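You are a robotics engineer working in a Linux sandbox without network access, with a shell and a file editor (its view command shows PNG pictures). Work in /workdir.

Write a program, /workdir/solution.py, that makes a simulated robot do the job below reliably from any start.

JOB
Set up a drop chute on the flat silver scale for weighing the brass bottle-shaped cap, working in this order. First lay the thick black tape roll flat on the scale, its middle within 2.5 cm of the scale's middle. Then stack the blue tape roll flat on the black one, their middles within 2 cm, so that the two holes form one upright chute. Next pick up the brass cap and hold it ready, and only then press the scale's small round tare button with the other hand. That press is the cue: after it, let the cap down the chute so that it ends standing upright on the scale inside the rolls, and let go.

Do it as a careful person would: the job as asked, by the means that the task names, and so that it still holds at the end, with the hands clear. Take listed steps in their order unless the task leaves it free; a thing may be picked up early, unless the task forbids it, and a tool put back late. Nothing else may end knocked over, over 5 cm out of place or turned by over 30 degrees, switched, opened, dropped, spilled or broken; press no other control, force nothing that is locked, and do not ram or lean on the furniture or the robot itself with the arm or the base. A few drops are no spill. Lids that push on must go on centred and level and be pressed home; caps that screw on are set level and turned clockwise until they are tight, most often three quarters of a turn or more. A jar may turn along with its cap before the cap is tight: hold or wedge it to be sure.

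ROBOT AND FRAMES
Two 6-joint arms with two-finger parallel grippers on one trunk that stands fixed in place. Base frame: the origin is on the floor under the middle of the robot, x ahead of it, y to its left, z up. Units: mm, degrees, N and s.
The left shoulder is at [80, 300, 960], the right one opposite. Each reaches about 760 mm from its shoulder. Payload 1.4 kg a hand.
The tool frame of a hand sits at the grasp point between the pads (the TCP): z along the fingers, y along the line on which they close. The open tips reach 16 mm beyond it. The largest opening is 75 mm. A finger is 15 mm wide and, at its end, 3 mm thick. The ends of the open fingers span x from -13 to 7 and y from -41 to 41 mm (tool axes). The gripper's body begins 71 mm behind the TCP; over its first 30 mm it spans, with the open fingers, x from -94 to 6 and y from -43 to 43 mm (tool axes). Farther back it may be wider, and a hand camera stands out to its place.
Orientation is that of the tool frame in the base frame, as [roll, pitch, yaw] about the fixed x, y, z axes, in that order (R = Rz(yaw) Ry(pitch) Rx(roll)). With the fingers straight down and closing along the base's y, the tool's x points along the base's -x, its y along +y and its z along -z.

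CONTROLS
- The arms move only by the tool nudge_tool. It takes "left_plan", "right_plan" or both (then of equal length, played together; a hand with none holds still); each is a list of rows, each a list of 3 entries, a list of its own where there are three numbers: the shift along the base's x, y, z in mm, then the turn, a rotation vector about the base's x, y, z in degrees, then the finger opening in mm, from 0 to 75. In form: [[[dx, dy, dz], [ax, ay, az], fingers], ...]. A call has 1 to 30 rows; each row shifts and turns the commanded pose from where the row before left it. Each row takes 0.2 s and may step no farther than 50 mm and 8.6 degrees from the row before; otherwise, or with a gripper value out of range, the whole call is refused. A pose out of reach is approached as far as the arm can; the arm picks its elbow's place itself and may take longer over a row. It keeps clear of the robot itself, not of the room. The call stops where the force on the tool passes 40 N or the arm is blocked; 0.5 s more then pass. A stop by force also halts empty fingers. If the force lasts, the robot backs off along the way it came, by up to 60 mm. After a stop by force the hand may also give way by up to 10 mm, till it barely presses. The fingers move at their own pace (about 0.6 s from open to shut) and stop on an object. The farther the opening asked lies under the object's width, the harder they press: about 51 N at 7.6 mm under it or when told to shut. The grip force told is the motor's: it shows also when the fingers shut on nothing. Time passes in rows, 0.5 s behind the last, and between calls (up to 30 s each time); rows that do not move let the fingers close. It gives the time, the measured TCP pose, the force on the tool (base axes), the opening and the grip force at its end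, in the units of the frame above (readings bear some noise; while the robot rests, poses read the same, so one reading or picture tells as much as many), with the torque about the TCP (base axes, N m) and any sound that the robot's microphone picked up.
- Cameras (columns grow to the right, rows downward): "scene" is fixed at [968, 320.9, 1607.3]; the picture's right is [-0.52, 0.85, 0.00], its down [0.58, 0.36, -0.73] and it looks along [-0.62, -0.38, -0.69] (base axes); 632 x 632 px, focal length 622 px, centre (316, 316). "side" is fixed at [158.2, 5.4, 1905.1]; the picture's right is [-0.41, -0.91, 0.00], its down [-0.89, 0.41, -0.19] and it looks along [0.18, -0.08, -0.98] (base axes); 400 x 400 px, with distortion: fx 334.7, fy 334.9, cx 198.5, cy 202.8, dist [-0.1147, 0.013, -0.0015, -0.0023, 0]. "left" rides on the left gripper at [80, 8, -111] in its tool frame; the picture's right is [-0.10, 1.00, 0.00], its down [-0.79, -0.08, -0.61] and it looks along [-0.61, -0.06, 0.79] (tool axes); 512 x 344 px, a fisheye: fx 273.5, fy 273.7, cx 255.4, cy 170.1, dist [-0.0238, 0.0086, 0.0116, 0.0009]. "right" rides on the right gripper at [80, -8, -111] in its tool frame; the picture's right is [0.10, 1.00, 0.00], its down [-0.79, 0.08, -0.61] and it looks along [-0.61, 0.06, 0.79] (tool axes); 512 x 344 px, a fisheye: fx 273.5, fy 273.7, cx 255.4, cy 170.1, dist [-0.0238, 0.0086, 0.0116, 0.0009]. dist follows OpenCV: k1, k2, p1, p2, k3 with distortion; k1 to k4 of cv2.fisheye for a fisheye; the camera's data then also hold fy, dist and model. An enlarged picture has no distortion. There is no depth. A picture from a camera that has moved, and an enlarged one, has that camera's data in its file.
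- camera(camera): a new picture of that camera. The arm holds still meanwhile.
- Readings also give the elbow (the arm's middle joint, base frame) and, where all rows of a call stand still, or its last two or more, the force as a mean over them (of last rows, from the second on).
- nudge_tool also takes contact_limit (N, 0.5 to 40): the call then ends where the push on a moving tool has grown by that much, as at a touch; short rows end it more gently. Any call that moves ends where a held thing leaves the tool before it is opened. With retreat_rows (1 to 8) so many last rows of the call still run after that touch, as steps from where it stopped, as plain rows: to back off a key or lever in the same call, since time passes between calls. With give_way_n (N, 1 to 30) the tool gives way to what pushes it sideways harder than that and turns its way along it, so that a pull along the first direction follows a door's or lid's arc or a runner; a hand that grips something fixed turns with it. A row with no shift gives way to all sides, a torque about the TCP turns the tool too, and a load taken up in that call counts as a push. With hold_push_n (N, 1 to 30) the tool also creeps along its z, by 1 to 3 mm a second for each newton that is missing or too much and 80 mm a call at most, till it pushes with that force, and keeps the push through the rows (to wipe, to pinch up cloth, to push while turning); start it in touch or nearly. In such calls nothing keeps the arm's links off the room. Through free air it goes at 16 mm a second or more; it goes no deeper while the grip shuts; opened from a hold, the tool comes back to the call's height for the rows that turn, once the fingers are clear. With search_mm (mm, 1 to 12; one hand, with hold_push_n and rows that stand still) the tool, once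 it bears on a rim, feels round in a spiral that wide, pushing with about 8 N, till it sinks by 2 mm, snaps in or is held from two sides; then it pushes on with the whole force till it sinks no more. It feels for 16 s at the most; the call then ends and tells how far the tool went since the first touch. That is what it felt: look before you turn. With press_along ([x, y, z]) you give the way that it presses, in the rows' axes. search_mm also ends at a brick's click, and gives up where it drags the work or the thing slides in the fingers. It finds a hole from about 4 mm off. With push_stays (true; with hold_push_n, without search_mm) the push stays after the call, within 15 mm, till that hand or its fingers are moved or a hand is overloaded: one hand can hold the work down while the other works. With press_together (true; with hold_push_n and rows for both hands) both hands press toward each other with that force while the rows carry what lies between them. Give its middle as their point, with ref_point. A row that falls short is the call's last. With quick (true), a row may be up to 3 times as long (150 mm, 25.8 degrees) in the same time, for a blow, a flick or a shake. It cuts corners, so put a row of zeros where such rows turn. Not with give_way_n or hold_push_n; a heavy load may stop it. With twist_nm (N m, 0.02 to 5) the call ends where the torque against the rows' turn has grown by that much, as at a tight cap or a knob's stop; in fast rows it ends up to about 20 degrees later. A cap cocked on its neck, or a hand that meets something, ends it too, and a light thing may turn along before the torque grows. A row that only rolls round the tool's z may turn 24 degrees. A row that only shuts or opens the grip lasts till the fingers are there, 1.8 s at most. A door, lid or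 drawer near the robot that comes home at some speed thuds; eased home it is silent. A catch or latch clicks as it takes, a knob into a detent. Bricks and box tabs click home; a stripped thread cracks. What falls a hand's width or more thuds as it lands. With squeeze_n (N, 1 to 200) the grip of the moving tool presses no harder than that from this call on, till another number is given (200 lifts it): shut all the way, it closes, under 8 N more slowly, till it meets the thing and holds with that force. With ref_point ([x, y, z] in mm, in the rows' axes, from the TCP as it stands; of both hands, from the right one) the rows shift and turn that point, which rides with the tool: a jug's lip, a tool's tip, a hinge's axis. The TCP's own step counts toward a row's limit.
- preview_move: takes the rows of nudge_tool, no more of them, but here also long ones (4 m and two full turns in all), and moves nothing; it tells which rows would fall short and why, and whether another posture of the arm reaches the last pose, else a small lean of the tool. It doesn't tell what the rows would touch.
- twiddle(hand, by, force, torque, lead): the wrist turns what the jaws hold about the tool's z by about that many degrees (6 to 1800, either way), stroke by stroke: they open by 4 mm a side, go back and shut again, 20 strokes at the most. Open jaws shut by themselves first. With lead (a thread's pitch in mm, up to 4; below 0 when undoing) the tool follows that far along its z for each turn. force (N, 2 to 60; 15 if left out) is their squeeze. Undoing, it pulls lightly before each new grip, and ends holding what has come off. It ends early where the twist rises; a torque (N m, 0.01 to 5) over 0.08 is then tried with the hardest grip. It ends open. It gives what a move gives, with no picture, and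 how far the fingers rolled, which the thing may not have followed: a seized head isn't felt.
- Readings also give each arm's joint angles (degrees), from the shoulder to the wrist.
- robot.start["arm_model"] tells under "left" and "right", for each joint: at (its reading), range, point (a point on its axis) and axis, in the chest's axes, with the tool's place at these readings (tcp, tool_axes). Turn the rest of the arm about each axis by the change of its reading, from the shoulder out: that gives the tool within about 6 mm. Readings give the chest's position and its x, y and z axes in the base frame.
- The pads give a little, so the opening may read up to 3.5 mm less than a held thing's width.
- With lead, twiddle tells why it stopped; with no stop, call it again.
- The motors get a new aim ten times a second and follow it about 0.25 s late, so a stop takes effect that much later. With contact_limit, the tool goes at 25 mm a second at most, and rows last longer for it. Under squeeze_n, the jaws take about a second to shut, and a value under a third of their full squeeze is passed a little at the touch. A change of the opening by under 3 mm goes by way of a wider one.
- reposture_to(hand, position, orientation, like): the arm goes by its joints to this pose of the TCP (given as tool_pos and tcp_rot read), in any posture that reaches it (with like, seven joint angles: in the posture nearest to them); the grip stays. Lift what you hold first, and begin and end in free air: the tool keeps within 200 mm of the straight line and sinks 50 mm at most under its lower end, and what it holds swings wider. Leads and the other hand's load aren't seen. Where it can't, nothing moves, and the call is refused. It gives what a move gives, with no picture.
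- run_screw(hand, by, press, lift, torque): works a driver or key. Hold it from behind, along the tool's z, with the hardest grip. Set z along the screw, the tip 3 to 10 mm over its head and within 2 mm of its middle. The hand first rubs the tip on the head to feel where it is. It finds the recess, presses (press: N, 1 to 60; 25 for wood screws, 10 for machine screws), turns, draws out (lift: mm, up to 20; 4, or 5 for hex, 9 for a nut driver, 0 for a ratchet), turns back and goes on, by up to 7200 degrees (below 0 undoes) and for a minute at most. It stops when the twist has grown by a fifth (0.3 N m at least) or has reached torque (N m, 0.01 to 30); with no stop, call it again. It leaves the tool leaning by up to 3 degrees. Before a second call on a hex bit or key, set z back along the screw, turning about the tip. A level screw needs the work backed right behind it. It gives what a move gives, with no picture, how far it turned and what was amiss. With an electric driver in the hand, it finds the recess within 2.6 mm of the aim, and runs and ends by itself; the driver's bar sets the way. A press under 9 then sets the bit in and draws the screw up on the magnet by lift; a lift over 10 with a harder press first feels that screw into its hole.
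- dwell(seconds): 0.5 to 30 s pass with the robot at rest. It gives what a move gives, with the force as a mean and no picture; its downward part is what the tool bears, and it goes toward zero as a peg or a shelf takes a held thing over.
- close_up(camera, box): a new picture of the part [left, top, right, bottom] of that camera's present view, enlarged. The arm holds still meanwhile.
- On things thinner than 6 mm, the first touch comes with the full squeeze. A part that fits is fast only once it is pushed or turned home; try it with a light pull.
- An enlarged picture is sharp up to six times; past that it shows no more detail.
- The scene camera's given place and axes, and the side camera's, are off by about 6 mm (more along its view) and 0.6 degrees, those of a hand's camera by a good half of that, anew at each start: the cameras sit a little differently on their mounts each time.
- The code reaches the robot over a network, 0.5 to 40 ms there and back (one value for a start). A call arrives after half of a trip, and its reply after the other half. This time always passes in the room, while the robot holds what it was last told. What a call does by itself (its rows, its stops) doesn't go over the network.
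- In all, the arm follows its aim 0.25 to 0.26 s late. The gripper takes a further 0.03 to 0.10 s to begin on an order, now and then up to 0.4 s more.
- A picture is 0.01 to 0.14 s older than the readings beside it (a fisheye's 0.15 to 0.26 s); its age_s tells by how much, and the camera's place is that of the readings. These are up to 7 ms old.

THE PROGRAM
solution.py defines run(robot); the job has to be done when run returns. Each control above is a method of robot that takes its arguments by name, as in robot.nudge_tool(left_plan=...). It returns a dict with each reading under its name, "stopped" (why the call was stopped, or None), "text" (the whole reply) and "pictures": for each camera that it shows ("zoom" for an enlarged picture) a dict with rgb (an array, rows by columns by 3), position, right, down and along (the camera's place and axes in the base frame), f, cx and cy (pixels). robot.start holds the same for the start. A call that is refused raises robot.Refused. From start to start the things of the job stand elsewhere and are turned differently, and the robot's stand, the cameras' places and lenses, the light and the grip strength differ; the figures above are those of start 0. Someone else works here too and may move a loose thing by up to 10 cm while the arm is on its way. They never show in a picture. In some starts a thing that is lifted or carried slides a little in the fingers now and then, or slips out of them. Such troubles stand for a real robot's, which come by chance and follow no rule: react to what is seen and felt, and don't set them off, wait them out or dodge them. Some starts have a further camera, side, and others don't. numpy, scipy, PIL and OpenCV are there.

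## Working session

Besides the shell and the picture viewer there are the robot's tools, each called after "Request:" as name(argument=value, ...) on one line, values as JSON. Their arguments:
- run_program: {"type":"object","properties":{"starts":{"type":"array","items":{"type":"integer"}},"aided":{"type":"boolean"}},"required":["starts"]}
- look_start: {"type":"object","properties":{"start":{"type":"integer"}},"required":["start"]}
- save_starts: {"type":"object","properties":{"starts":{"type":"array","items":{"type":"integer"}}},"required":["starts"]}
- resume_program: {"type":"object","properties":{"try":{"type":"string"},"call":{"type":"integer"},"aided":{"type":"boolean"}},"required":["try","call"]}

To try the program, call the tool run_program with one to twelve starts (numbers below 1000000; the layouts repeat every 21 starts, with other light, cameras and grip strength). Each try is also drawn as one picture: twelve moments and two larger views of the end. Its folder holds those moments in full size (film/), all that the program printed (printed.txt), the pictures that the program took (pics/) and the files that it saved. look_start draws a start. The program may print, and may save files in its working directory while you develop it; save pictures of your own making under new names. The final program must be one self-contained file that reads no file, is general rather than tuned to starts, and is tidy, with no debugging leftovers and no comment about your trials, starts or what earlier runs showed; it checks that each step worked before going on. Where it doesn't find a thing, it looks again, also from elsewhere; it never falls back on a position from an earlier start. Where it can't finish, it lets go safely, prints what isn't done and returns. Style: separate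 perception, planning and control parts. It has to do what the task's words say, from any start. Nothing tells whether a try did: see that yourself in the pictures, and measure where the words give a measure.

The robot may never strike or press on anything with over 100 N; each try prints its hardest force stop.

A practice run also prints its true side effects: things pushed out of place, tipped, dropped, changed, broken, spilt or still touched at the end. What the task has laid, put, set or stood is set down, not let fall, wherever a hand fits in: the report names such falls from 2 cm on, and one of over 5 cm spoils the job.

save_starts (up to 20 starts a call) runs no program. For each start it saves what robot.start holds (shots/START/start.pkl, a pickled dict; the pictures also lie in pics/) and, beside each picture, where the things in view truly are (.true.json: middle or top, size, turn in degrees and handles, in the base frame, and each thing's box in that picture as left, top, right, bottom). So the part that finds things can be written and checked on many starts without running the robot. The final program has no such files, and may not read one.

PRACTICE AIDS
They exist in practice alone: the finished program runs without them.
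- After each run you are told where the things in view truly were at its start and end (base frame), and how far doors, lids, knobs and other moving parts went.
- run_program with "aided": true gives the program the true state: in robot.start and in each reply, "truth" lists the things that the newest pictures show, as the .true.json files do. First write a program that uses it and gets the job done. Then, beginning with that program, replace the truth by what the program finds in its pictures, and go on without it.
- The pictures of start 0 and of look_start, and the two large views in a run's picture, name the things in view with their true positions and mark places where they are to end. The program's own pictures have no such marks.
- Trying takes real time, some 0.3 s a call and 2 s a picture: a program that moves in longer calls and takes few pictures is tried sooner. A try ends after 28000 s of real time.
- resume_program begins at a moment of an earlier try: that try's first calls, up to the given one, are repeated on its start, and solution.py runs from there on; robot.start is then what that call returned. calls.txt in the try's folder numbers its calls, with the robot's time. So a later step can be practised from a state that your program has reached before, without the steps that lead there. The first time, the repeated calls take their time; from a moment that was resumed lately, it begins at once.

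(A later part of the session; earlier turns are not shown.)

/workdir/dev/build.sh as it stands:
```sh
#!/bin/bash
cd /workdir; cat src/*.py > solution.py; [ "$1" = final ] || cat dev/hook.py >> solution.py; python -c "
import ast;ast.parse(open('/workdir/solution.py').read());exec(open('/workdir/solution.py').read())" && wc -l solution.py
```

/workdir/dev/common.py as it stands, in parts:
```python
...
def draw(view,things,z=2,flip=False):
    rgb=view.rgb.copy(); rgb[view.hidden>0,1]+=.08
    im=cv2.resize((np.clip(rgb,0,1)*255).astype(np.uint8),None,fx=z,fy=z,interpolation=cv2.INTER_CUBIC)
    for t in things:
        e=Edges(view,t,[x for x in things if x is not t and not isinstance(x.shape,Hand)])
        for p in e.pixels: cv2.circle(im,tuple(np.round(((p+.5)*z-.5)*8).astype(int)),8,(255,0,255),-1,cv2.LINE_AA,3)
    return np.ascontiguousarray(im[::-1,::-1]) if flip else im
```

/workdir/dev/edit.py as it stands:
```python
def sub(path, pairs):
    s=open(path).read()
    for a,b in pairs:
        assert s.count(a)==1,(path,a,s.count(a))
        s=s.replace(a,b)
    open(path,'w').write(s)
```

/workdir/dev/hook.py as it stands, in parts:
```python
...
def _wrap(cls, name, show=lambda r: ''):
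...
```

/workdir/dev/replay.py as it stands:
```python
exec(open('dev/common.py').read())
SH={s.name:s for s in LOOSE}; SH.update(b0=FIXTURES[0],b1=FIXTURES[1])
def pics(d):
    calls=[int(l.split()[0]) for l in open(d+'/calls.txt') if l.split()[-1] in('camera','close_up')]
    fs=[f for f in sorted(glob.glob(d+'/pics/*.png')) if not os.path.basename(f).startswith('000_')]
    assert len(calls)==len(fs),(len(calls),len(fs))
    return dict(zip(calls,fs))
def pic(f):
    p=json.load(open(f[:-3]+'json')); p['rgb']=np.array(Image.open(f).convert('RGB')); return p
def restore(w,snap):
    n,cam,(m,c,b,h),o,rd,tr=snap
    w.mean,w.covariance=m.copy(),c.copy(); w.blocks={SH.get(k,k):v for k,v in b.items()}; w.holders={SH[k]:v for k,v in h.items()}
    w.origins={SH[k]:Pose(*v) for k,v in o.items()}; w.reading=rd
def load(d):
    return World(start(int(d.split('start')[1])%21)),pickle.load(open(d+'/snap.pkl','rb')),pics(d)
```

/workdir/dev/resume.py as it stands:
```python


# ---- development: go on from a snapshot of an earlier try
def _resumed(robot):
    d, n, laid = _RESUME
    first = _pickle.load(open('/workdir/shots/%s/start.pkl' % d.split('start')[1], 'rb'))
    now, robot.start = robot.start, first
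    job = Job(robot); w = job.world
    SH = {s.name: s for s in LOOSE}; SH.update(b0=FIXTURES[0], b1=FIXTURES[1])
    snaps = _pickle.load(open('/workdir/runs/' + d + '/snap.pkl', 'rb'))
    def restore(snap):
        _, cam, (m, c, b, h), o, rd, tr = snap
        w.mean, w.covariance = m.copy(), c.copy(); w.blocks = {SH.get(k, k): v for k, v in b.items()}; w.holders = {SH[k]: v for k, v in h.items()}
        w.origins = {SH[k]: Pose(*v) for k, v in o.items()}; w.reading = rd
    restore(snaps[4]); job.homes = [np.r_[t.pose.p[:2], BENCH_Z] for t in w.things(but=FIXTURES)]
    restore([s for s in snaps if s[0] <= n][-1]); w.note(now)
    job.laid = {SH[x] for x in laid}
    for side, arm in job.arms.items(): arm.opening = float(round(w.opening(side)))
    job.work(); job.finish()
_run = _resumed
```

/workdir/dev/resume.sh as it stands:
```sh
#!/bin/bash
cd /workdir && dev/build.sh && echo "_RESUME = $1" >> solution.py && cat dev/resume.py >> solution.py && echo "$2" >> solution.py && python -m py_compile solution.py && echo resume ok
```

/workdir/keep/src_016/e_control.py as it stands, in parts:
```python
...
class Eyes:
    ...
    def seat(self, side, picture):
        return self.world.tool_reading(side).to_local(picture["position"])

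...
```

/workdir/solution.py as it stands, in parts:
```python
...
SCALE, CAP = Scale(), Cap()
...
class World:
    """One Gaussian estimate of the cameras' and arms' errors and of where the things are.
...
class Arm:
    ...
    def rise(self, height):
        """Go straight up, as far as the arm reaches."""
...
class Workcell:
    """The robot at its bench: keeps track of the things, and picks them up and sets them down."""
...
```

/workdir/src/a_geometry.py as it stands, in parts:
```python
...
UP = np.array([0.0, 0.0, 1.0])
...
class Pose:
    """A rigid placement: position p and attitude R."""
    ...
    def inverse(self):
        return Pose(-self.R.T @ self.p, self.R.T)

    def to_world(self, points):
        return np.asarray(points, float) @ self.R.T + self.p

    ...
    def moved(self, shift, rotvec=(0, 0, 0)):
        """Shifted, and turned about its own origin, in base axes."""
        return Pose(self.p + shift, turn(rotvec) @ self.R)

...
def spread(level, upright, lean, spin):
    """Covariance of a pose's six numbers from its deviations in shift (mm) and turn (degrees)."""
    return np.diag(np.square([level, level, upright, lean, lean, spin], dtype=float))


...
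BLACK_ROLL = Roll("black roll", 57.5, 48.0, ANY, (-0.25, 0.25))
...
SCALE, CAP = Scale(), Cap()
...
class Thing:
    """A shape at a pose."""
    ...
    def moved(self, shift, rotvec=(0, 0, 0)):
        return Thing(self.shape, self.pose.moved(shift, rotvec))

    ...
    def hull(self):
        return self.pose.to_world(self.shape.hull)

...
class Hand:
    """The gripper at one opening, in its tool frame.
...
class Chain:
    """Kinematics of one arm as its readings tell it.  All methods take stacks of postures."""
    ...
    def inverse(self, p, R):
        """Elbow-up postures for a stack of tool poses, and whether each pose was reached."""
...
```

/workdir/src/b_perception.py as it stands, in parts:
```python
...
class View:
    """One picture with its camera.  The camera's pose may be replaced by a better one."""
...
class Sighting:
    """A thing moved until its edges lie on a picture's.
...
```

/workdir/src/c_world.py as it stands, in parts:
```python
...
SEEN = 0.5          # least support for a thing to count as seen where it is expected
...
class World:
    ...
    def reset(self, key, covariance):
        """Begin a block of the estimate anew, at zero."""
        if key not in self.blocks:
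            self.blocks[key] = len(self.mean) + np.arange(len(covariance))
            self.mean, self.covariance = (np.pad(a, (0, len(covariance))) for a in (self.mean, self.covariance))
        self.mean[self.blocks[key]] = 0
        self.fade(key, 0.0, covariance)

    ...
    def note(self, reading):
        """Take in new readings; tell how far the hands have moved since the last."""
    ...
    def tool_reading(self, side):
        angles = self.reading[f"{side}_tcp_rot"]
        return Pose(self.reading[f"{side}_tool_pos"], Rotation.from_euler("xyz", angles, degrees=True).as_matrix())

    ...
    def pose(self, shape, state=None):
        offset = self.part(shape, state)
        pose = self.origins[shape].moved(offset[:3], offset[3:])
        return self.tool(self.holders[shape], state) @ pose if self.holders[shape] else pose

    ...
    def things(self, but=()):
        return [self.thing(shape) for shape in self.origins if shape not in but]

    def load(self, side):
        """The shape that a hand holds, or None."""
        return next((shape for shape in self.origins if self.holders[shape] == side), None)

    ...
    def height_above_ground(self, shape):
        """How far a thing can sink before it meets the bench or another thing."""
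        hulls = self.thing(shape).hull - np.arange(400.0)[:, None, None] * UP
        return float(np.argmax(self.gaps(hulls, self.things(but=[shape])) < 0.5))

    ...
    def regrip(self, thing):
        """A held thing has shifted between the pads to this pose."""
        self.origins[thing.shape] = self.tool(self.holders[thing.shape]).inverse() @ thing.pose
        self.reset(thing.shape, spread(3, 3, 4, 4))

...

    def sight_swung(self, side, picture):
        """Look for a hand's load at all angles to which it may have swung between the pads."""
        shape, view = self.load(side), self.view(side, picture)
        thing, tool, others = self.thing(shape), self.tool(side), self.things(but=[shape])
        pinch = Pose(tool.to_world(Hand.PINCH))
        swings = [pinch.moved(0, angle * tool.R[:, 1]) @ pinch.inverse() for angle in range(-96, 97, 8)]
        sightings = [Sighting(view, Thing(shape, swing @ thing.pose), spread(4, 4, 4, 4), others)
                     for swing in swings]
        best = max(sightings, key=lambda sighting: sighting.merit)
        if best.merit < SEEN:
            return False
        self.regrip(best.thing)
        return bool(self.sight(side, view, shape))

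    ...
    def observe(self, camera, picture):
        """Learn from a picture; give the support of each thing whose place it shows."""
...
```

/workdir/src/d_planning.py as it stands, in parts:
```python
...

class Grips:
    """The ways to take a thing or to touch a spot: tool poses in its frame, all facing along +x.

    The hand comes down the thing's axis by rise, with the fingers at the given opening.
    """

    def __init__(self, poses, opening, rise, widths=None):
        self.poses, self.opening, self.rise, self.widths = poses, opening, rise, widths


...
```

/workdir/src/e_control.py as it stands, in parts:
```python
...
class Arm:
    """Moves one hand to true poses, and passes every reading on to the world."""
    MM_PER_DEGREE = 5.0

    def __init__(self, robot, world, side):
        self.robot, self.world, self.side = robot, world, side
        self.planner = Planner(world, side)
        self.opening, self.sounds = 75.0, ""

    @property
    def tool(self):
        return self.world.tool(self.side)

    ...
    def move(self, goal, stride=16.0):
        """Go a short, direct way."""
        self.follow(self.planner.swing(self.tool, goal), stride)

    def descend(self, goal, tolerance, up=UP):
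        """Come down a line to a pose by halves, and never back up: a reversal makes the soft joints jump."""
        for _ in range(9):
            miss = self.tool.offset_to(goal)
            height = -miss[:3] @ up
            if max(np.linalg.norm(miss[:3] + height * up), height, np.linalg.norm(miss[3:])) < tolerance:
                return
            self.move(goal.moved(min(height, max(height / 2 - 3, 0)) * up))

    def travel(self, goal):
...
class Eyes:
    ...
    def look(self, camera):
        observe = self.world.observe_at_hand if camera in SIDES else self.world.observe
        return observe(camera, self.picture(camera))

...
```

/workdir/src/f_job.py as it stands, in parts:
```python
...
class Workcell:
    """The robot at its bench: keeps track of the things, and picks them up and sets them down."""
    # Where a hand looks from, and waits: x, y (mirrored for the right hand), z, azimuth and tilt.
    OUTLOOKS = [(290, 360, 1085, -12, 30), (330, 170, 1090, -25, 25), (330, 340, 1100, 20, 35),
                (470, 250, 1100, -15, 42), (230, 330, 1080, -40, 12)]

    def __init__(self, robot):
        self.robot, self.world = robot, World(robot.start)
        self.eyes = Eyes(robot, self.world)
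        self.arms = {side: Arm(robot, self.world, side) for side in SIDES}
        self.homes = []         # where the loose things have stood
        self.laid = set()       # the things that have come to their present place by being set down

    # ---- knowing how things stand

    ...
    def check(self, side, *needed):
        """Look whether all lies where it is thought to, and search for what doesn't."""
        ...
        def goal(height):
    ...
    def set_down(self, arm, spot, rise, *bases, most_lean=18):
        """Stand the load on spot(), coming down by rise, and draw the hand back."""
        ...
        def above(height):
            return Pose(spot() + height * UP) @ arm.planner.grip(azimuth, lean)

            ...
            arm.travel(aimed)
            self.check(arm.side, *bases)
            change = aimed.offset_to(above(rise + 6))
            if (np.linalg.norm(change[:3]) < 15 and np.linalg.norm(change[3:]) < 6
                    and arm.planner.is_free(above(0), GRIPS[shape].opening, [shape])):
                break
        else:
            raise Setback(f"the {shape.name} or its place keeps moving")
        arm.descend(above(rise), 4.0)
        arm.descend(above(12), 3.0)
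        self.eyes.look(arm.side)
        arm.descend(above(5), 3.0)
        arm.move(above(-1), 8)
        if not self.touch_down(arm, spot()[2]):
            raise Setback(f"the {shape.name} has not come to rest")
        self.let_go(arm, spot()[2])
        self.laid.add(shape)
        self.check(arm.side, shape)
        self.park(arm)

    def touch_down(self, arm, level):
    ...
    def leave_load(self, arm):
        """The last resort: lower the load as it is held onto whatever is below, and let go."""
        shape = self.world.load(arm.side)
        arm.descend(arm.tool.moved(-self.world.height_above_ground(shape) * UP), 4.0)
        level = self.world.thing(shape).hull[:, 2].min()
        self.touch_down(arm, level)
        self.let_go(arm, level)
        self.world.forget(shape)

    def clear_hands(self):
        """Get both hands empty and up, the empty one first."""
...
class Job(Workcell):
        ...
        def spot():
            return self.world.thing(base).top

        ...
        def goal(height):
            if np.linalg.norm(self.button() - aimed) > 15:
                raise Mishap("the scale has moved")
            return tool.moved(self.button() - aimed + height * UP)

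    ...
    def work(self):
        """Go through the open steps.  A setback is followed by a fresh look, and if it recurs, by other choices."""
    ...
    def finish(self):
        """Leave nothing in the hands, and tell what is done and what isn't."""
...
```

View /workdir/dev/v.png

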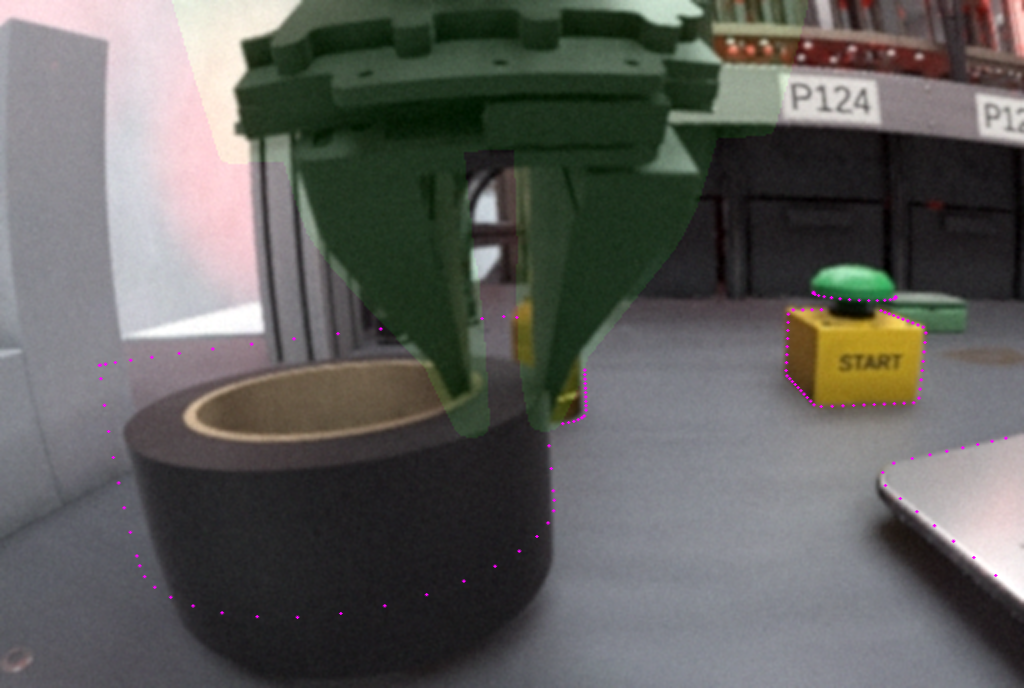

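```bash
cd /workdir && python - <<'EOF'
exec(open('dev/edit.py').read())
sub('src/c_world.py',[('''    def sight_swung(self, side, picture):
        """Look for a hand's load at all angles to which it may have swung between the pads."""
        shape, view = self.load(side), self.view(side, picture)
        thing, tool, others = self.thing(shape), self.tool(side), self.things(but=[shape])
        pinch = Pose(tool.to_world(Hand.PINCH))
        swings = [pinch.moved(0, angle * tool.R[:, 1]) @ pinch.inverse() for angle in range(-96, 97, 8)]
        sightings = [Sighting(view, Thing(shape, swing @ thing.pose), spread(4, 4, 4, 4), others)
                     for swing in swings]
        best = max(sightings, key=lambda sighting: sighting.merit)
        if best.merit < SEEN:
''','''    def sight_shifted(self, side, picture):
        """Look for a hand's load in all poses to which it may have slid, swung and sagged between the pads."""
        def fits(poses):
            return sorted((Sighting(view, Thing(shape, pose), spread(4, 4, 4, 4), others) for pose in poses),
                          key=lambda sighting: -sighting.merit)

        shape, view = self.load(side), self.view(side, picture)
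        thing, tool, others = self.thing(shape), self.tool(side), self.things(but=[shape])
        pinch, across = Pose(tool.to_world(Hand.PINCH)), tool.R[:, 1]
        shifts = [(0, swing, 0) for swing in range(-96, 97, 8)]
        shifts += itertools.product((8, 16, 24), (-20, -10, 0, 10, 20), (-20, -10, 0, 10, 20))
        rough = fits(pinch.moved(0, swing * across + sag * np.cross(across, UP)) @ pinch.inverse()
                     @ thing.pose.moved(-slide * UP) for slide, swing, sag in shifts)
        best = fits(sighting.thing.pose for sighting in rough[:8])[0]
        if best.merit < SEEN:
''')])
import re
for p in ('src/f_job.py','dev/hook.py'):
    s=open(p).read(); open(p,'w').write(s.replace('sight_swung','sight_shifted'))
EOF
cat > dev/slid.py <<'EOF'
exec(open('dev/replay.py').read())
w,snaps,P=load('runs/033_start69')
S={x[0]:x for x in snaps}
ims=[]
def show(p,tag):
    t0=time.time(); sup=w.observe('left',p); a=w.thing(BLACK_ROLL); ok=None
    if sup.get(BLACK_ROLL)==0: ok=w.sight_shifted('left',p)
    t=w.thing(BLACK_ROLL); print(tag,{k.name:round(v,2) for k,v in sup.items()},ok,a.middle,t.middle,round(t.pose.lean),'low',t.hull[:,2].min().round(1),round(time.time()-t0,1))
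    ims.append(draw(w.view('left',p),w.things(),1,True))
restore(w,S[35]); show(pic(P[35]),'033/35 true '+str(S[35][5]['duct tape']['centre']))
restore(w,S[41]); seat=w.tool_reading('left').inverse()@View(pic(P[41])).told
for n in ('047','049','068','081'):
    restore(w,S[41]); w.reset(BLACK_ROLL,spread(2,2,3,3))
    p=pic(f'runs/032_start69/pics/{n}_left.png'); tool=View(p).told@seat.inverse()
    rd=dict(w.reading); q=w.chains['left'].inverse(tool.p[None],tool.R[None])[0][0]
    a=np.array(rd['left_joint angles']); a[Chain.JOINTS]=q
    rd.update({'left_tool_pos':tool.p,'left_tcp_rot':Rotation.from_matrix(tool.R).as_euler('xyz',degrees=True),'left_joint angles':a}); w.note(rd)
    show(p,'032/'+n)
ims.append(0*ims[0])
Image.fromarray(np.vstack([np.hstack(ims[:3]),np.hstack(ims[3:])])).save('dev/v.png')
EOF
python dev/slid.py
```

```text
033/35 true [432.0, 470.0, 936.0] {'black roll': 0.0, 'start button': 0.88} True [433.6 470.1 951.6] [438.  470.2 936.7] 2 low 910.6 1.4
032/047 {'black roll': 0.0, 'blue roll': 0.67, 'start button': 0.97, 'scale': 0.65} True [431.4 205.3 984.9] [442.3 196.5 952.6] 10 low 918.7 1.8
032/049 {'black roll': 0.0, 'blue roll': 0.67, 'start button': 0.94, 'scale': 0.64} True [431.5 205.3 984.9] [442.2 196.5 952.6] 10 low 918.8 1.8
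032/068 {'black roll': 0.0, 'blue roll': 0.0, 'start button': 0.94} True [425.4 175.4 957.4] [425.5 178.1 936. ] 4 low 907.6 1.8
032/081 {'black roll': 0.0, 'blue roll': 0.68, 'start button': 0.95} False [427.8 178.4 970.1] [427.8 178.4 970.1] 2 low 943.9 1.7
```

View /workdir/dev/v.png

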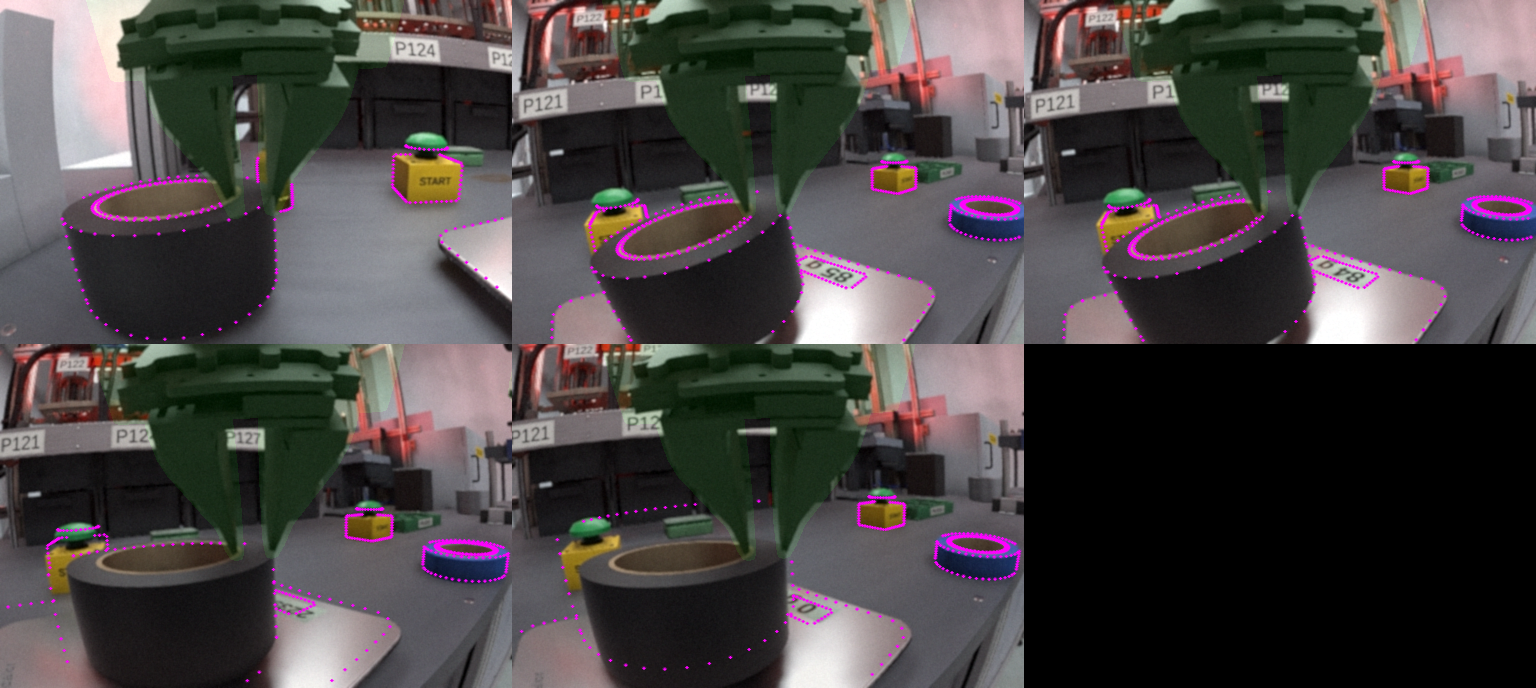

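```bash
cd /workdir && cat >> dev/slid.py <<'EOF'
view=w.view('left',p); th=w.thing(BLACK_ROLL); others=w.things(but=[BLACK_ROLL]); tool=w.tool('left')
ahead=np.cross(tool.R[:,1],UP); res=[]
for dz in (8,16,24,32):
  for dx in (-16,-8,0,8,16):
    for sw in (-10,0,10):
      sg=Sighting(view,th.moved(-dz*UP+dx*ahead,sw*tool.R[:,1]),spread(4,4,4,4),others); res.append((sg.merit,dz,dx,sw,sg))
res.sort(key=lambda r:-r[0])
for m,dz,dx,sw,sg in res[:6]: print(round(m,2),round(sg.support,2),round(sg.share,2),dz,dx,sw,sg.thing.middle-th.middle,round(sg.thing.pose.lean,1),'low',sg.thing.hull[:,2].min().round(1))
print('ahead',ahead)
Image.fromarray(draw(view,[res[0][-1].thing]+others,2,True)).save('dev/v.png')
EOF
python dev/slid.py | tail -7
```

```text
0.74 0.74 0.82 24 8 0 [ 10.5  -3.7 -23.9] 3.6 low 918.6
0.73 0.73 0.82 24 16 0 [ 10.8  -3.8 -24. ] 3.6 low 918.6
0.62 0.62 0.82 24 8 10 [ 10.6  -3.6 -25.1] 5.0 low 916.1
0.45 0.45 0.81 8 8 10 [12.  -4.2 -7.6] 11.3 low 927.8
0.41 0.41 0.89 16 0 10 [  7.3  -1.2 -18.4] 13.6 low 914.8
0.41 0.41 0.83 16 -8 10 [ -2.    1.7 -17.3] 12.4 low 917.0
ahead [ 0.9 -0.4  0. ]
```

View /workdir/dev/v.png

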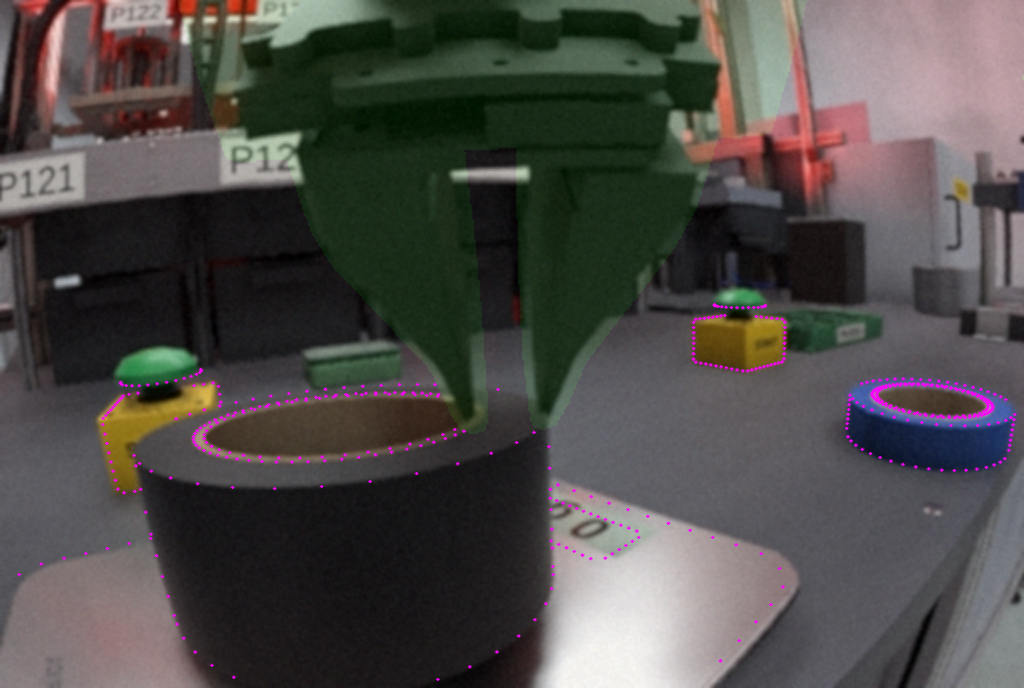

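```bash
cd /workdir && python - <<'EOF'
exec(open('dev/edit.py').read())
sub('src/c_world.py',[('''        pinch, across = Pose(tool.to_world(Hand.PINCH)), tool.R[:, 1]
        shifts = [(0, swing, 0) for swing in range(-96, 97, 8)]
        shifts += itertools.product((8, 16, 24), (-20, -10, 0, 10, 20), (-20, -10, 0, 10, 20))
        rough = fits(pinch.moved(0, swing * across + sag * np.cross(across, UP)) @ pinch.inverse()
                     @ thing.pose.moved(-slide * UP) for slide, swing, sag in shifts)
''','''        pinch, across, ahead = Pose(tool.to_world(Hand.PINCH)), tool.R[:, 1], np.cross(tool.R[:, 1], UP)
        shifts = [(0, 0, swing, 0) for swing in range(-96, 97, 8)]
        shifts += itertools.product((8, 16, 24), (0, 9), range(-20, 21, 10), range(-20, 21, 10))
        rough = fits(pinch.moved(0, swing * across + sag * ahead) @ pinch.inverse()
                     @ thing.pose.moved(out * ahead - down * UP) for down, out, swing, sag in shifts)
''')])
sub('src/d_planning.py',[('''class Grips:
''','''class HeldUp(Setback):
    """A hand or its load has met something on the way down."""


class Grips:
''')])
sub('src/e_control.py',[('''    MM_PER_DEGREE = 5.0
''','''    MM_PER_DEGREE = 5.0
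    MOST_SHORTFALL = 26.0       # mm that friction alone can keep the hand from its aim
'''),('''        """Come down a line to a pose by halves, and never back up: a reversal makes the soft joints jump."""
        for _ in range(9):
''','''        """Come down a line to a pose by halves, and never back up: a reversal makes the soft joints jump.

        Where the hand keeps falling short, it stops pressing and the descent is given up.
        """
        shortfall = 0.0
        for _ in range(9):
'''),('''            self.move(goal.moved(min(height, max(height / 2 - 3, 0)) * up))
''','''            aim = goal.moved(min(height, max(height / 2 - 3, 0)) * up)
            self.move(aim)
            shortfall += (self.tool.p - aim.p) @ up
            if shortfall > self.MOST_SHORTFALL:
                self.move(self.tool.moved(shortfall * up))
                raise HeldUp(f"the {self.side} hand is held up on its way down")
''')])
sub('src/f_job.py',[('''        arm.descend(above(rise), 4.0)
        arm.descend(above(12), 3.0)
        self.eyes.look(arm.side)
        arm.descend(above(5), 3.0)
        arm.move(above(-1), 8)
        if not self.touch_down''','''        try:
            arm.descend(above(rise), 4.0)
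            arm.descend(above(12), 3.0)
            self.check(arm.side)
            arm.descend(above(5), 3.0)
            arm.move(above(-1), 8)
        except HeldUp:
            gap = self.world.thing(shape).hull[:, 2].min() - spot()[2]
            if gap > self.MOST_SLIDE:
                raise
            self.world.regrip(self.world.thing(shape).moved(-gap * UP))     # it has slid, and is down already
        if not self.touch_down'''),
('''                (470, 250, 1100, -15, 42), (230, 330, 1080, -40, 12)]
''','''                (470, 250, 1100, -15, 42), (230, 330, 1080, -40, 12)]
    MOST_SLIDE = 40.0       # mm by which a thing can come to hang lower and still be held
'''),
('''        arm.descend(arm.tool.moved(-self.world.height_above_ground(shape) * UP), 4.0)
''','''        with contextlib.suppress(HeldUp):
            arm.descend(arm.tool.moved(-self.world.height_above_ground(shape) * UP), 4.0)
''')])
EOF
grep -n "def check" -A26 src/f_job.py | head -5; python dev/slid.py | head -5
```

```text
47:    def check(self, side, *needed):
48-        """Look whether all lies where it is thought to, and search for what doesn't."""
49-        shapes = [shape for shape in LOOSE if self.world.knows(shape) and not self.is_covered(shape)]
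50-        scene = self.eyes.look("scene")
51-        for shape in shapes:            # what may have been moved must not be taken for an error of the arm
033/35 true [432.0, 470.0, 936.0] {'black roll': 0.0, 'start button': 0.88} True [433.6 470.1 951.6] [438.  470.2 936.7] 2 low 910.6 1.9
032/047 {'black roll': 0.0, 'blue roll': 0.67, 'start button': 0.97, 'scale': 0.65} True [431.4 205.3 984.9] [442.6 196.5 952.5] 10 low 918.7 2.4
032/049 {'black roll': 0.0, 'blue roll': 0.67, 'start button': 0.94, 'scale': 0.64} True [431.5 205.3 984.9] [442.6 196.5 952.5] 10 low 918.7 2.4
032/068 {'black roll': 0.0, 'blue roll': 0.0, 'start button': 0.94} True [425.4 175.4 957.4] [437.6 170.6 934.5] 1 low 909.2 2.5
032/081 {'black roll': 0.0, 'blue roll': 0.68, 'start button': 0.95} True [427.8 178.4 970.1] [438.5 174.7 946.2] 4 low 918.6 2.4
```

```bash
cd /workdir && python - <<'EOF'
exec(open('dev/edit.py').read())
sub('src/f_job.py',[('''            arm.descend(above(12), 3.0)
            self.check(arm.side)
''','''            arm.descend(above(12), 3.0)
            self.eyes.look(arm.side)
''')])
s=open('dev/resume.py').read()
s=s.replace("d.split('start')[1], 'rb'))","(int(d.split('start')[1]) % 21), 'rb'))")
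s=s.replace("    job.work(); job.finish()","""    if w.load('left') and globals().get('_GO_ON'):
        w.reset(w.load('left'), spread(2, 2, 3, 3)); job.arms['left'].opening = 0.0
        try: job.set_down(job.arms['left'], lambda: w.thing(SCALE).top, 30, SCALE)
        except Setback as e: print('Setback', e); job.clear_hands()
    job.work(); job.finish()""")
open('dev/resume.py','w').write(s)
EOF
dev/resume.sh "('033_start69',39,[])" "_GO_ON = 1"
```

```text
2014 solution.py
resume ok
```

Request:
save_starts(starts=[69])

```text
shots/69: start.pkl, pics/000_scene.true.json, pics/000_right.true.json, pics/000_left.true.json, pics/000_side.true.json
```

```bash
cd /workdir && sed -i "s/(int(d.split('start')\[1\]) % 21)/d.split('start')[1]/" dev/resume.py && grep -n "start.pkl" dev/resume.py && dev/resume.sh "('033_start69',39,[])" "_GO_ON = 1"
```

```text
6:    first = _pickle.load(open('/workdir/shots/%s/start.pkl' % d.split('start')[1], 'rb'))
2014 solution.py
resume ok
```

Request:
resume_program(try="032_start69", call=36, aided=true)

```text
start 69: the program ran to its end; ended at 245 s after 134 calls; force stops 0; side effects: none; picture: runs/035_start69/film.png
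truly, at the start (base frame, mm): duct tape middle [433.0, 470.0, 924.0], turned 135.0 degrees; parts scale middle [421.0, 186.0, 909.0], turned 12.0 degrees; masking tape middle [389.0, -147.0, 912.0], turned 158.0 degrees; brass master cap middle [594.0, 440.0, 939.0], turned -38.0 degrees; parts scale tare button middle [493.0, 113.0, 919.0], slid to -0.0 (shut 0.0, open 2.0); count button middle [240.0, 690.0, 984.0], slid to -0.0 (shut 0.0, open 4.0); park button middle [240.0, 760.0, 984.0], slid to -0.0 (shut 0.0, open 4.0); ring lift switch middle [360.0, 690.0, 987.0], turned to 0.0 degrees (shut 0.0, open 60.0); load button middle [240.0, 830.0, 984.0], slid to -0.0 (shut 0.0, open 4.0); red light switch middle [360.0, 790.0, 987.0], turned to 60.0 degrees (shut 0.0, open 60.0); gauge plunger middle [395.0, -740.0, 1152.0], slid to -0.0 (shut 0.0, open 32.0); lane dial middle [240.0, 926.0, 986.0], turned to 0.0 degrees (shut 0.0, open 150.0); air pressure knob middle [360.0, 900.0, 986.0], turned to 180.0 degrees (shut 0.0, open 270.0); pocket tray middle [668.0, -460.0, 915.0], turned -93.0 degrees
truly, at the end (base frame, mm): duct tape middle [419.0, 178.0, 942.0], turned 65.0 degrees; parts scale middle [419.0, 179.0, 909.0], turned 11.0 degrees; masking tape middle [419.0, 178.0, 978.0], turned -167.0 degrees; brass master cap middle [419.0, 180.0, 957.0], turned -66.0 degrees; parts scale tare button middle [490.0, 105.0, 919.0], slid to -0.0 (shut 0.0, open 2.0); count button middle [240.0, 690.0, 984.0], slid to -0.0 (shut 0.0, open 4.0); ring lift switch middle [360.0, 690.0, 987.0], turned to 0.0 degrees (shut 0.0, open 60.0); left start button middle [635.0, 255.0, 962.0], slid to -0.0 (shut 0.0, open 4.0); right start button middle [635.0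, -255.0, 962.0], slid to -0.0 (shut 0.0, open 4.0); gauge plunger middle [395.0, -740.0, 1152.0], slid to -0.0 (shut 0.0, open 32.0); park button middle [240.0, 760.0, 984.0], slid to -0.0 (shut 0.0, open 4.0); pocket tray middle [668.0, -460.0, 915.0], turned -93.0 degrees; red light switch middle [360.0, 790.0, 987.0], turned to 60.0 degrees (shut 0.0, open 60.0)
truly, parts that move: parts scale tare button slides from 0 (shut) to 2 (open) mm: -0 at the start, -0 to 2 on the way, -0 at the end; count button slides from 0 (shut) to 4 (open) mm: -0 at the start, -0 to -0 on the way, -0 at the end; park button slides from 0 (shut) to 4 (open) mm: -0 at the start, -0 to -0 on the way, -0 at the end; ring lift switch turns from 0 (shut) to 60 (open) degrees: 0 at the start, 0 to 0 on the way, 0 at the end; load button slides from 0 (shut) to 4 (open) mm: -0 at the start, -0 to -0 on the way, -0 at the end; red light switch turns from 0 (shut) to 60 (open) degrees: 60 at the start, 60 to 60 on the way, 60 at the end; gauge plunger slides from 0 (shut) to 32 (open) mm: -0 at the start, -0 to -0 on the way, -0 at the end; lane dial turns from 0 (shut) to 150 (open) degrees: 0 at the start, 0 to 0 on the way, 0 at the end
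Done: the cap stands upright in the chute on the tared scale.
calls 134 real 176
```

```bash
cd /workdir && sed -n 1,26p runs/035_start69/log.txt | cut -c1-170; dev/resume.sh "('033_start69',39,[])" "_GO_ON = 1; World.sight_shifted = lambda *a: False"
```

```text
  0 == set_down left scale
  0 -- place left [0.0 -24.3 0.0] 0.1s
  1 t64 l 6 cmd [-3.8 -8.9 -7.9] lag [-0.5 2.1 4.6] F [3 0 2] w 0.0 16.8  
  2 LOOK scene   b0:0.94 b1:0.91 blu:0.99 bla:0.72>[8 13 -4]e[0 15 28]lean7/8 bra:0.79e[5 -2 0]lean0/0 sca:0.98>[-4 -7 0] 
  4 LOOK left   b1:0.95 blu:0.66 bla:0.00e[0 15 28]lean7/8 sca:0.00 corr [-0.3 -0.7 -0.1 0.2 -0.0 -0.1]
  6 -- sight_shifted  left True 2.2s
  8 LOOK scene zoom  bla:0.91>[-2 -3 1]e[4 -1 -0]lean8/8 sca:0.87 
  8 LOOK side zoom  b0:1.00 bla:1.00e[4 -1 -0]lean8/8 sca:0.97 
 12 == find_again scale
 13 -- find  scale True 4.1s
 13 -- place left [0.0 -39.6 0.0] 0.1s
 14 t75 l 10 cmd [-26.8 -3.4 22.4] lag [-5.3 -1.4 -12.8] F [0 0 -5] w 0.0 16.8  
 15 t76 l 6 cmd [-0.1 0.0 12.2] lag [-0.4 -0.3 -0.2] F [-1 1 -4] w 0.0 16.8  
 16 LOOK scene   b0:0.96 b1:0.91 blu:0.97 bla:0.94e[4 -1 1]lean3/3 bra:0.77e[6 -1 0]lean0/0 sca:0.98 
 18 LOOK left   b0:0.94 b1:1.00 blu:0.71 bla:0.78e[4 -0 -0]lean3/3 sca:0.82 corr [-0.1 -1.0 -0.2 0.1 0.0 -0.1]
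 19 t80 l 7 cmd [6.4 2.6 -5.5] lag [-1.2 -2.1 2.9] F [3 -2 -0] w 0.0 16.8  
 20 t82 l 7 cmd [1.2 1.9 -13.4] lag [-0.5 -0.2 1.6] F [2 -0 -1] w 0.0 16.8  
 21 t84 l 5 cmd [0.6 0.2 -7.6] lag [-0.8 -0.7 1.3] F [-0 -0 -1] w 0.0 16.8  
 23 LOOK left   b0:0.92 b1:1.00 blu:0.65 bla:0.76e[4 0 -0]lean0/0 corr [0.0 -0.3 -0.1 -0.0 0.0 -0.1]
 24 t87 l 5 cmd [0.5 1.3 -7.9] lag [-0.2 0.1 3.1] F [0 0 0] w 0.0 16.8  
 25 t88 l 5 cmd [0.1 -0.1 -4.9] lag [-0.0 0.2 1.1] F [-0 0 0] w 0.0 16.8  
 26 t90 l 6 cmd [0.1 -0.3 -7.1] lag [1.2 -0.0 0.5] F [-2 1 -1] w 0.0 16.8  
 27 t91 l 3 cmd [-3.7 1.1 -5.0] lag [3.6 -1.1 4.8] F [-1 1 0] w 0.0 16.8  
 28 t92 l 3 cmd [0.0 0.0 0.0] lag [0.1 0.0 0.0] F [-2 1 -0] w 46.0 45.9  
 29 t95 l 9 cmd [-0.3 0.1 50.0] lag [5.1 -1.5 -2.9] F [0 -1 -2] w 46.0 45.9  
 30 LOOK scene   b0:0.94 b1:0.92 blu:0.94 bla:0.96 bra:0.80e[6 -1 0]lean0/0 sca:0.97 
2014 solution.py
resume ok
```

Request:
resume_program(try="032_start69", call=36, aided=true)

```text
start 69: the program ran to its end; ended at 287 s after 157 calls; force stops 0; side effects: none; picture: runs/036_start69/film.png
truly, at the start (base frame, mm): duct tape middle [433.0, 470.0, 924.0], turned 135.0 degrees; parts scale middle [421.0, 186.0, 909.0], turned 12.0 degrees; masking tape middle [389.0, -147.0, 912.0], turned 158.0 degrees; brass master cap middle [594.0, 440.0, 939.0], turned -38.0 degrees; parts scale tare button middle [493.0, 113.0, 919.0], slid to -0.0 (shut 0.0, open 2.0); count button middle [240.0, 690.0, 984.0], slid to -0.0 (shut 0.0, open 4.0); park button middle [240.0, 760.0, 984.0], slid to -0.0 (shut 0.0, open 4.0); ring lift switch middle [360.0, 690.0, 987.0], turned to 0.0 degrees (shut 0.0, open 60.0); load button middle [240.0, 830.0, 984.0], slid to -0.0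 (shut 0.0, open 4.0); red light switch middle [360.0, 790.0, 987.0], turned to 60.0 degrees (shut 0.0, open 60.0); gauge plunger middle [395.0, -740.0, 1152.0], slid to -0.0 (shut 0.0, open 32.0); lane dial middle [240.0, 926.0, 986.0], turned to 0.0 degrees (shut 0.0, open 150.0); air pressure knob middle [360.0, 900.0, 986.0], turned to 180.0 degrees (shut 0.0, open 270.0); pocket tray middle [668.0, -460.0, 915.0], turned -93.0 degrees
truly, at the end (base frame, mm): duct tape middle [422.0, 185.0, 942.0], turned 61.0 degrees; parts scale middle [421.0, 186.0, 909.0], turned 12.0 degrees; masking tape middle [424.0, 184.0, 978.0], turned -170.0 degrees; brass master cap middle [422.0, 185.0, 957.0], turned -69.0 degrees; parts scale tare button middle [493.0, 113.0, 919.0], slid to -0.0 (shut 0.0, open 2.0); count button middle [240.0, 690.0, 984.0], slid to -0.0 (shut 0.0, open 4.0); ring lift switch middle [360.0, 690.0, 987.0], turned to 0.0 degrees (shut 0.0, open 60.0); left start button middle [635.0, 255.0, 962.0], slid to -0.0 (shut 0.0, open 4.0); right start button middle [635.0, -255.0, 962.0], slid to -0.0 (shut 0.0, open 4.0); gauge plunger middle [395.0, -740.0, 1152.0], slid to -0.0 (shut 0.0, open 32.0); park button middle [240.0, 760.0, 984.0], slid to -0.0 (shut 0.0, open 4.0); pocket tray middle [668.0, -460.0, 915.0], turned -93.0 degrees; red light switch middle [360.0, 790.0, 987.0], turned to 60.0 degrees (shut 0.0, open 60.0)
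truly, parts that move: parts scale tare button slides from 0 (shut) to 2 (open) mm: -0 at the start, -0 to 2 on the way, -0 at the end; count button slides from 0 (shut) to 4 (open) mm: -0 at the start, -0 to -0 on the way, -0 at the end; park button slides from 0 (shut) to 4 (open) mm: -0 at the start, -0 to -0 on the way, -0 at the end; ring lift switch turns from 0 (shut) to 60 (open) degrees: 0 at the start, 0 to 0 on the way, 0 at the end; load button slides from 0 (shut) to 4 (open) mm: -0 at the start, -0 to -0 on the way, -0 at the end; red light switch turns from 0 (shut) to 60 (open) degrees: 60 at the start, 60 to 60 on the way, 60 at the end; gauge plunger slides from 0 (shut) to 32 (open) mm: -0 at the start, -0 to -0 on the way, -0 at the end; lane dial turns from 0 (shut) to 150 (open) degrees: 0 at the start, 0 to 0 on the way, 0 at the end
Setback the black roll has slipped out of the fingers
Done: the cap stands upright in the chute on the tared scale.
calls 157 real 216
```

```bash
cd /workdir && sed -n 1,16p runs/036_start69/log.txt | cut -c1-190; sed -n 30,38p runs/036_start69/calls.txt; sed -n 30,38p runs/035_start69/calls.txt
```

```text
  0 == set_down left scale
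  0 -- place left [0.0 -24.3 0.0] 0.1s
  1 t63 l 8 cmd [-19.7 -33.8 -14.9] lag [1.6 2.8 3.2] F [1 0 1] w 0.0 0.0  
  1 !! set_down left scale Mishap('the black roll has slipped out of the fingers')
  1 == clear_hands
  2 t66 l 9 cmd [-0.4 0.2 46.2] lag [-0.9 -1.3 -6.3] F [-1 2 -2] w 0.0 0.0  
  3 t69 l 14 cmd [-120.1 215.8 50.0] lag [1.0 -0.2 0.5] F [1 -0 -2] w 0.0 0.0  
  4 t70 l 3 cmd [0.0 0.0 0.0] lag [-0.8 -0.4 1.1] F [-1 -2 -3] w 40.0 39.9  
  4 == survey
 10 == find_again black roll
 11 -- find  black roll True 18.5s
 12 LOOK scene   b0:0.95 b1:0.91 blu:0.99 bra:0.73e[6 -1 0]lean0/0 sca:0.97 bla:0.94 
 12 -- pick left black roll cost 0.02 at [475 271 963] az -4 tilt 46 roll -13 0.4s
 12 -- pick right black roll cost inf at [478 358 936] az -48 tilt 24 roll -14 0.1s
 12 == take_hold left black roll
 13 t87 l 3 cmd [0.0 0.0 0.0] lag [-0.1 0.3 0.5] F [-0 -0 -1] w 46.0 45.9  
30 51.8 s nudge_tool
31 54.0 s nudge_tool
32 55.9 s nudge_tool
33 55.9 s camera
34 57.1 s dwell
35 57.2 s camera
36 60.9 s nudge_tool
37 63.2 s nudge_tool
38 65.5 s nudge_tool
30 51.8 s nudge_tool
31 54.0 s nudge_tool
32 55.9 s nudge_tool
33 55.9 s camera
34 57.1 s dwell
35 57.2 s camera
36 61.8 s nudge_tool
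37 63.6 s nudge_tool
38 63.7 s camera
```

```bash
cd /workdir && cat > dev/held.py <<'EOF'


# ---- development scenario: the load hangs lower than believed, and cannot be seen
_pick_up, _sight = Workcell.pick_up, World.sight
_BLIND = set()
def _picked(self, arm, shape, tool):
    _BLIND.discard(shape)
    _pick_up(self, arm, shape, tool)
    if shape is not CAP: arm.rise(arm.tool.p[2] + 20)
    self.world.regrip(self.world.thing(shape).moved((14 if shape is CAP else 25) * UP)); _BLIND.add(shape)
Workcell.pick_up = _picked
World.sight = lambda self, camera, view, shape: None if shape in _BLIND and self.holders[shape] else _sight(self, camera, view, shape)
_wrap(Arm, 'descend')
EOF
dev/build.sh && cat dev/held.py >> solution.py && python -m py_compile solution.py && echo ok
```

```text
2014 solution.py
ok
```

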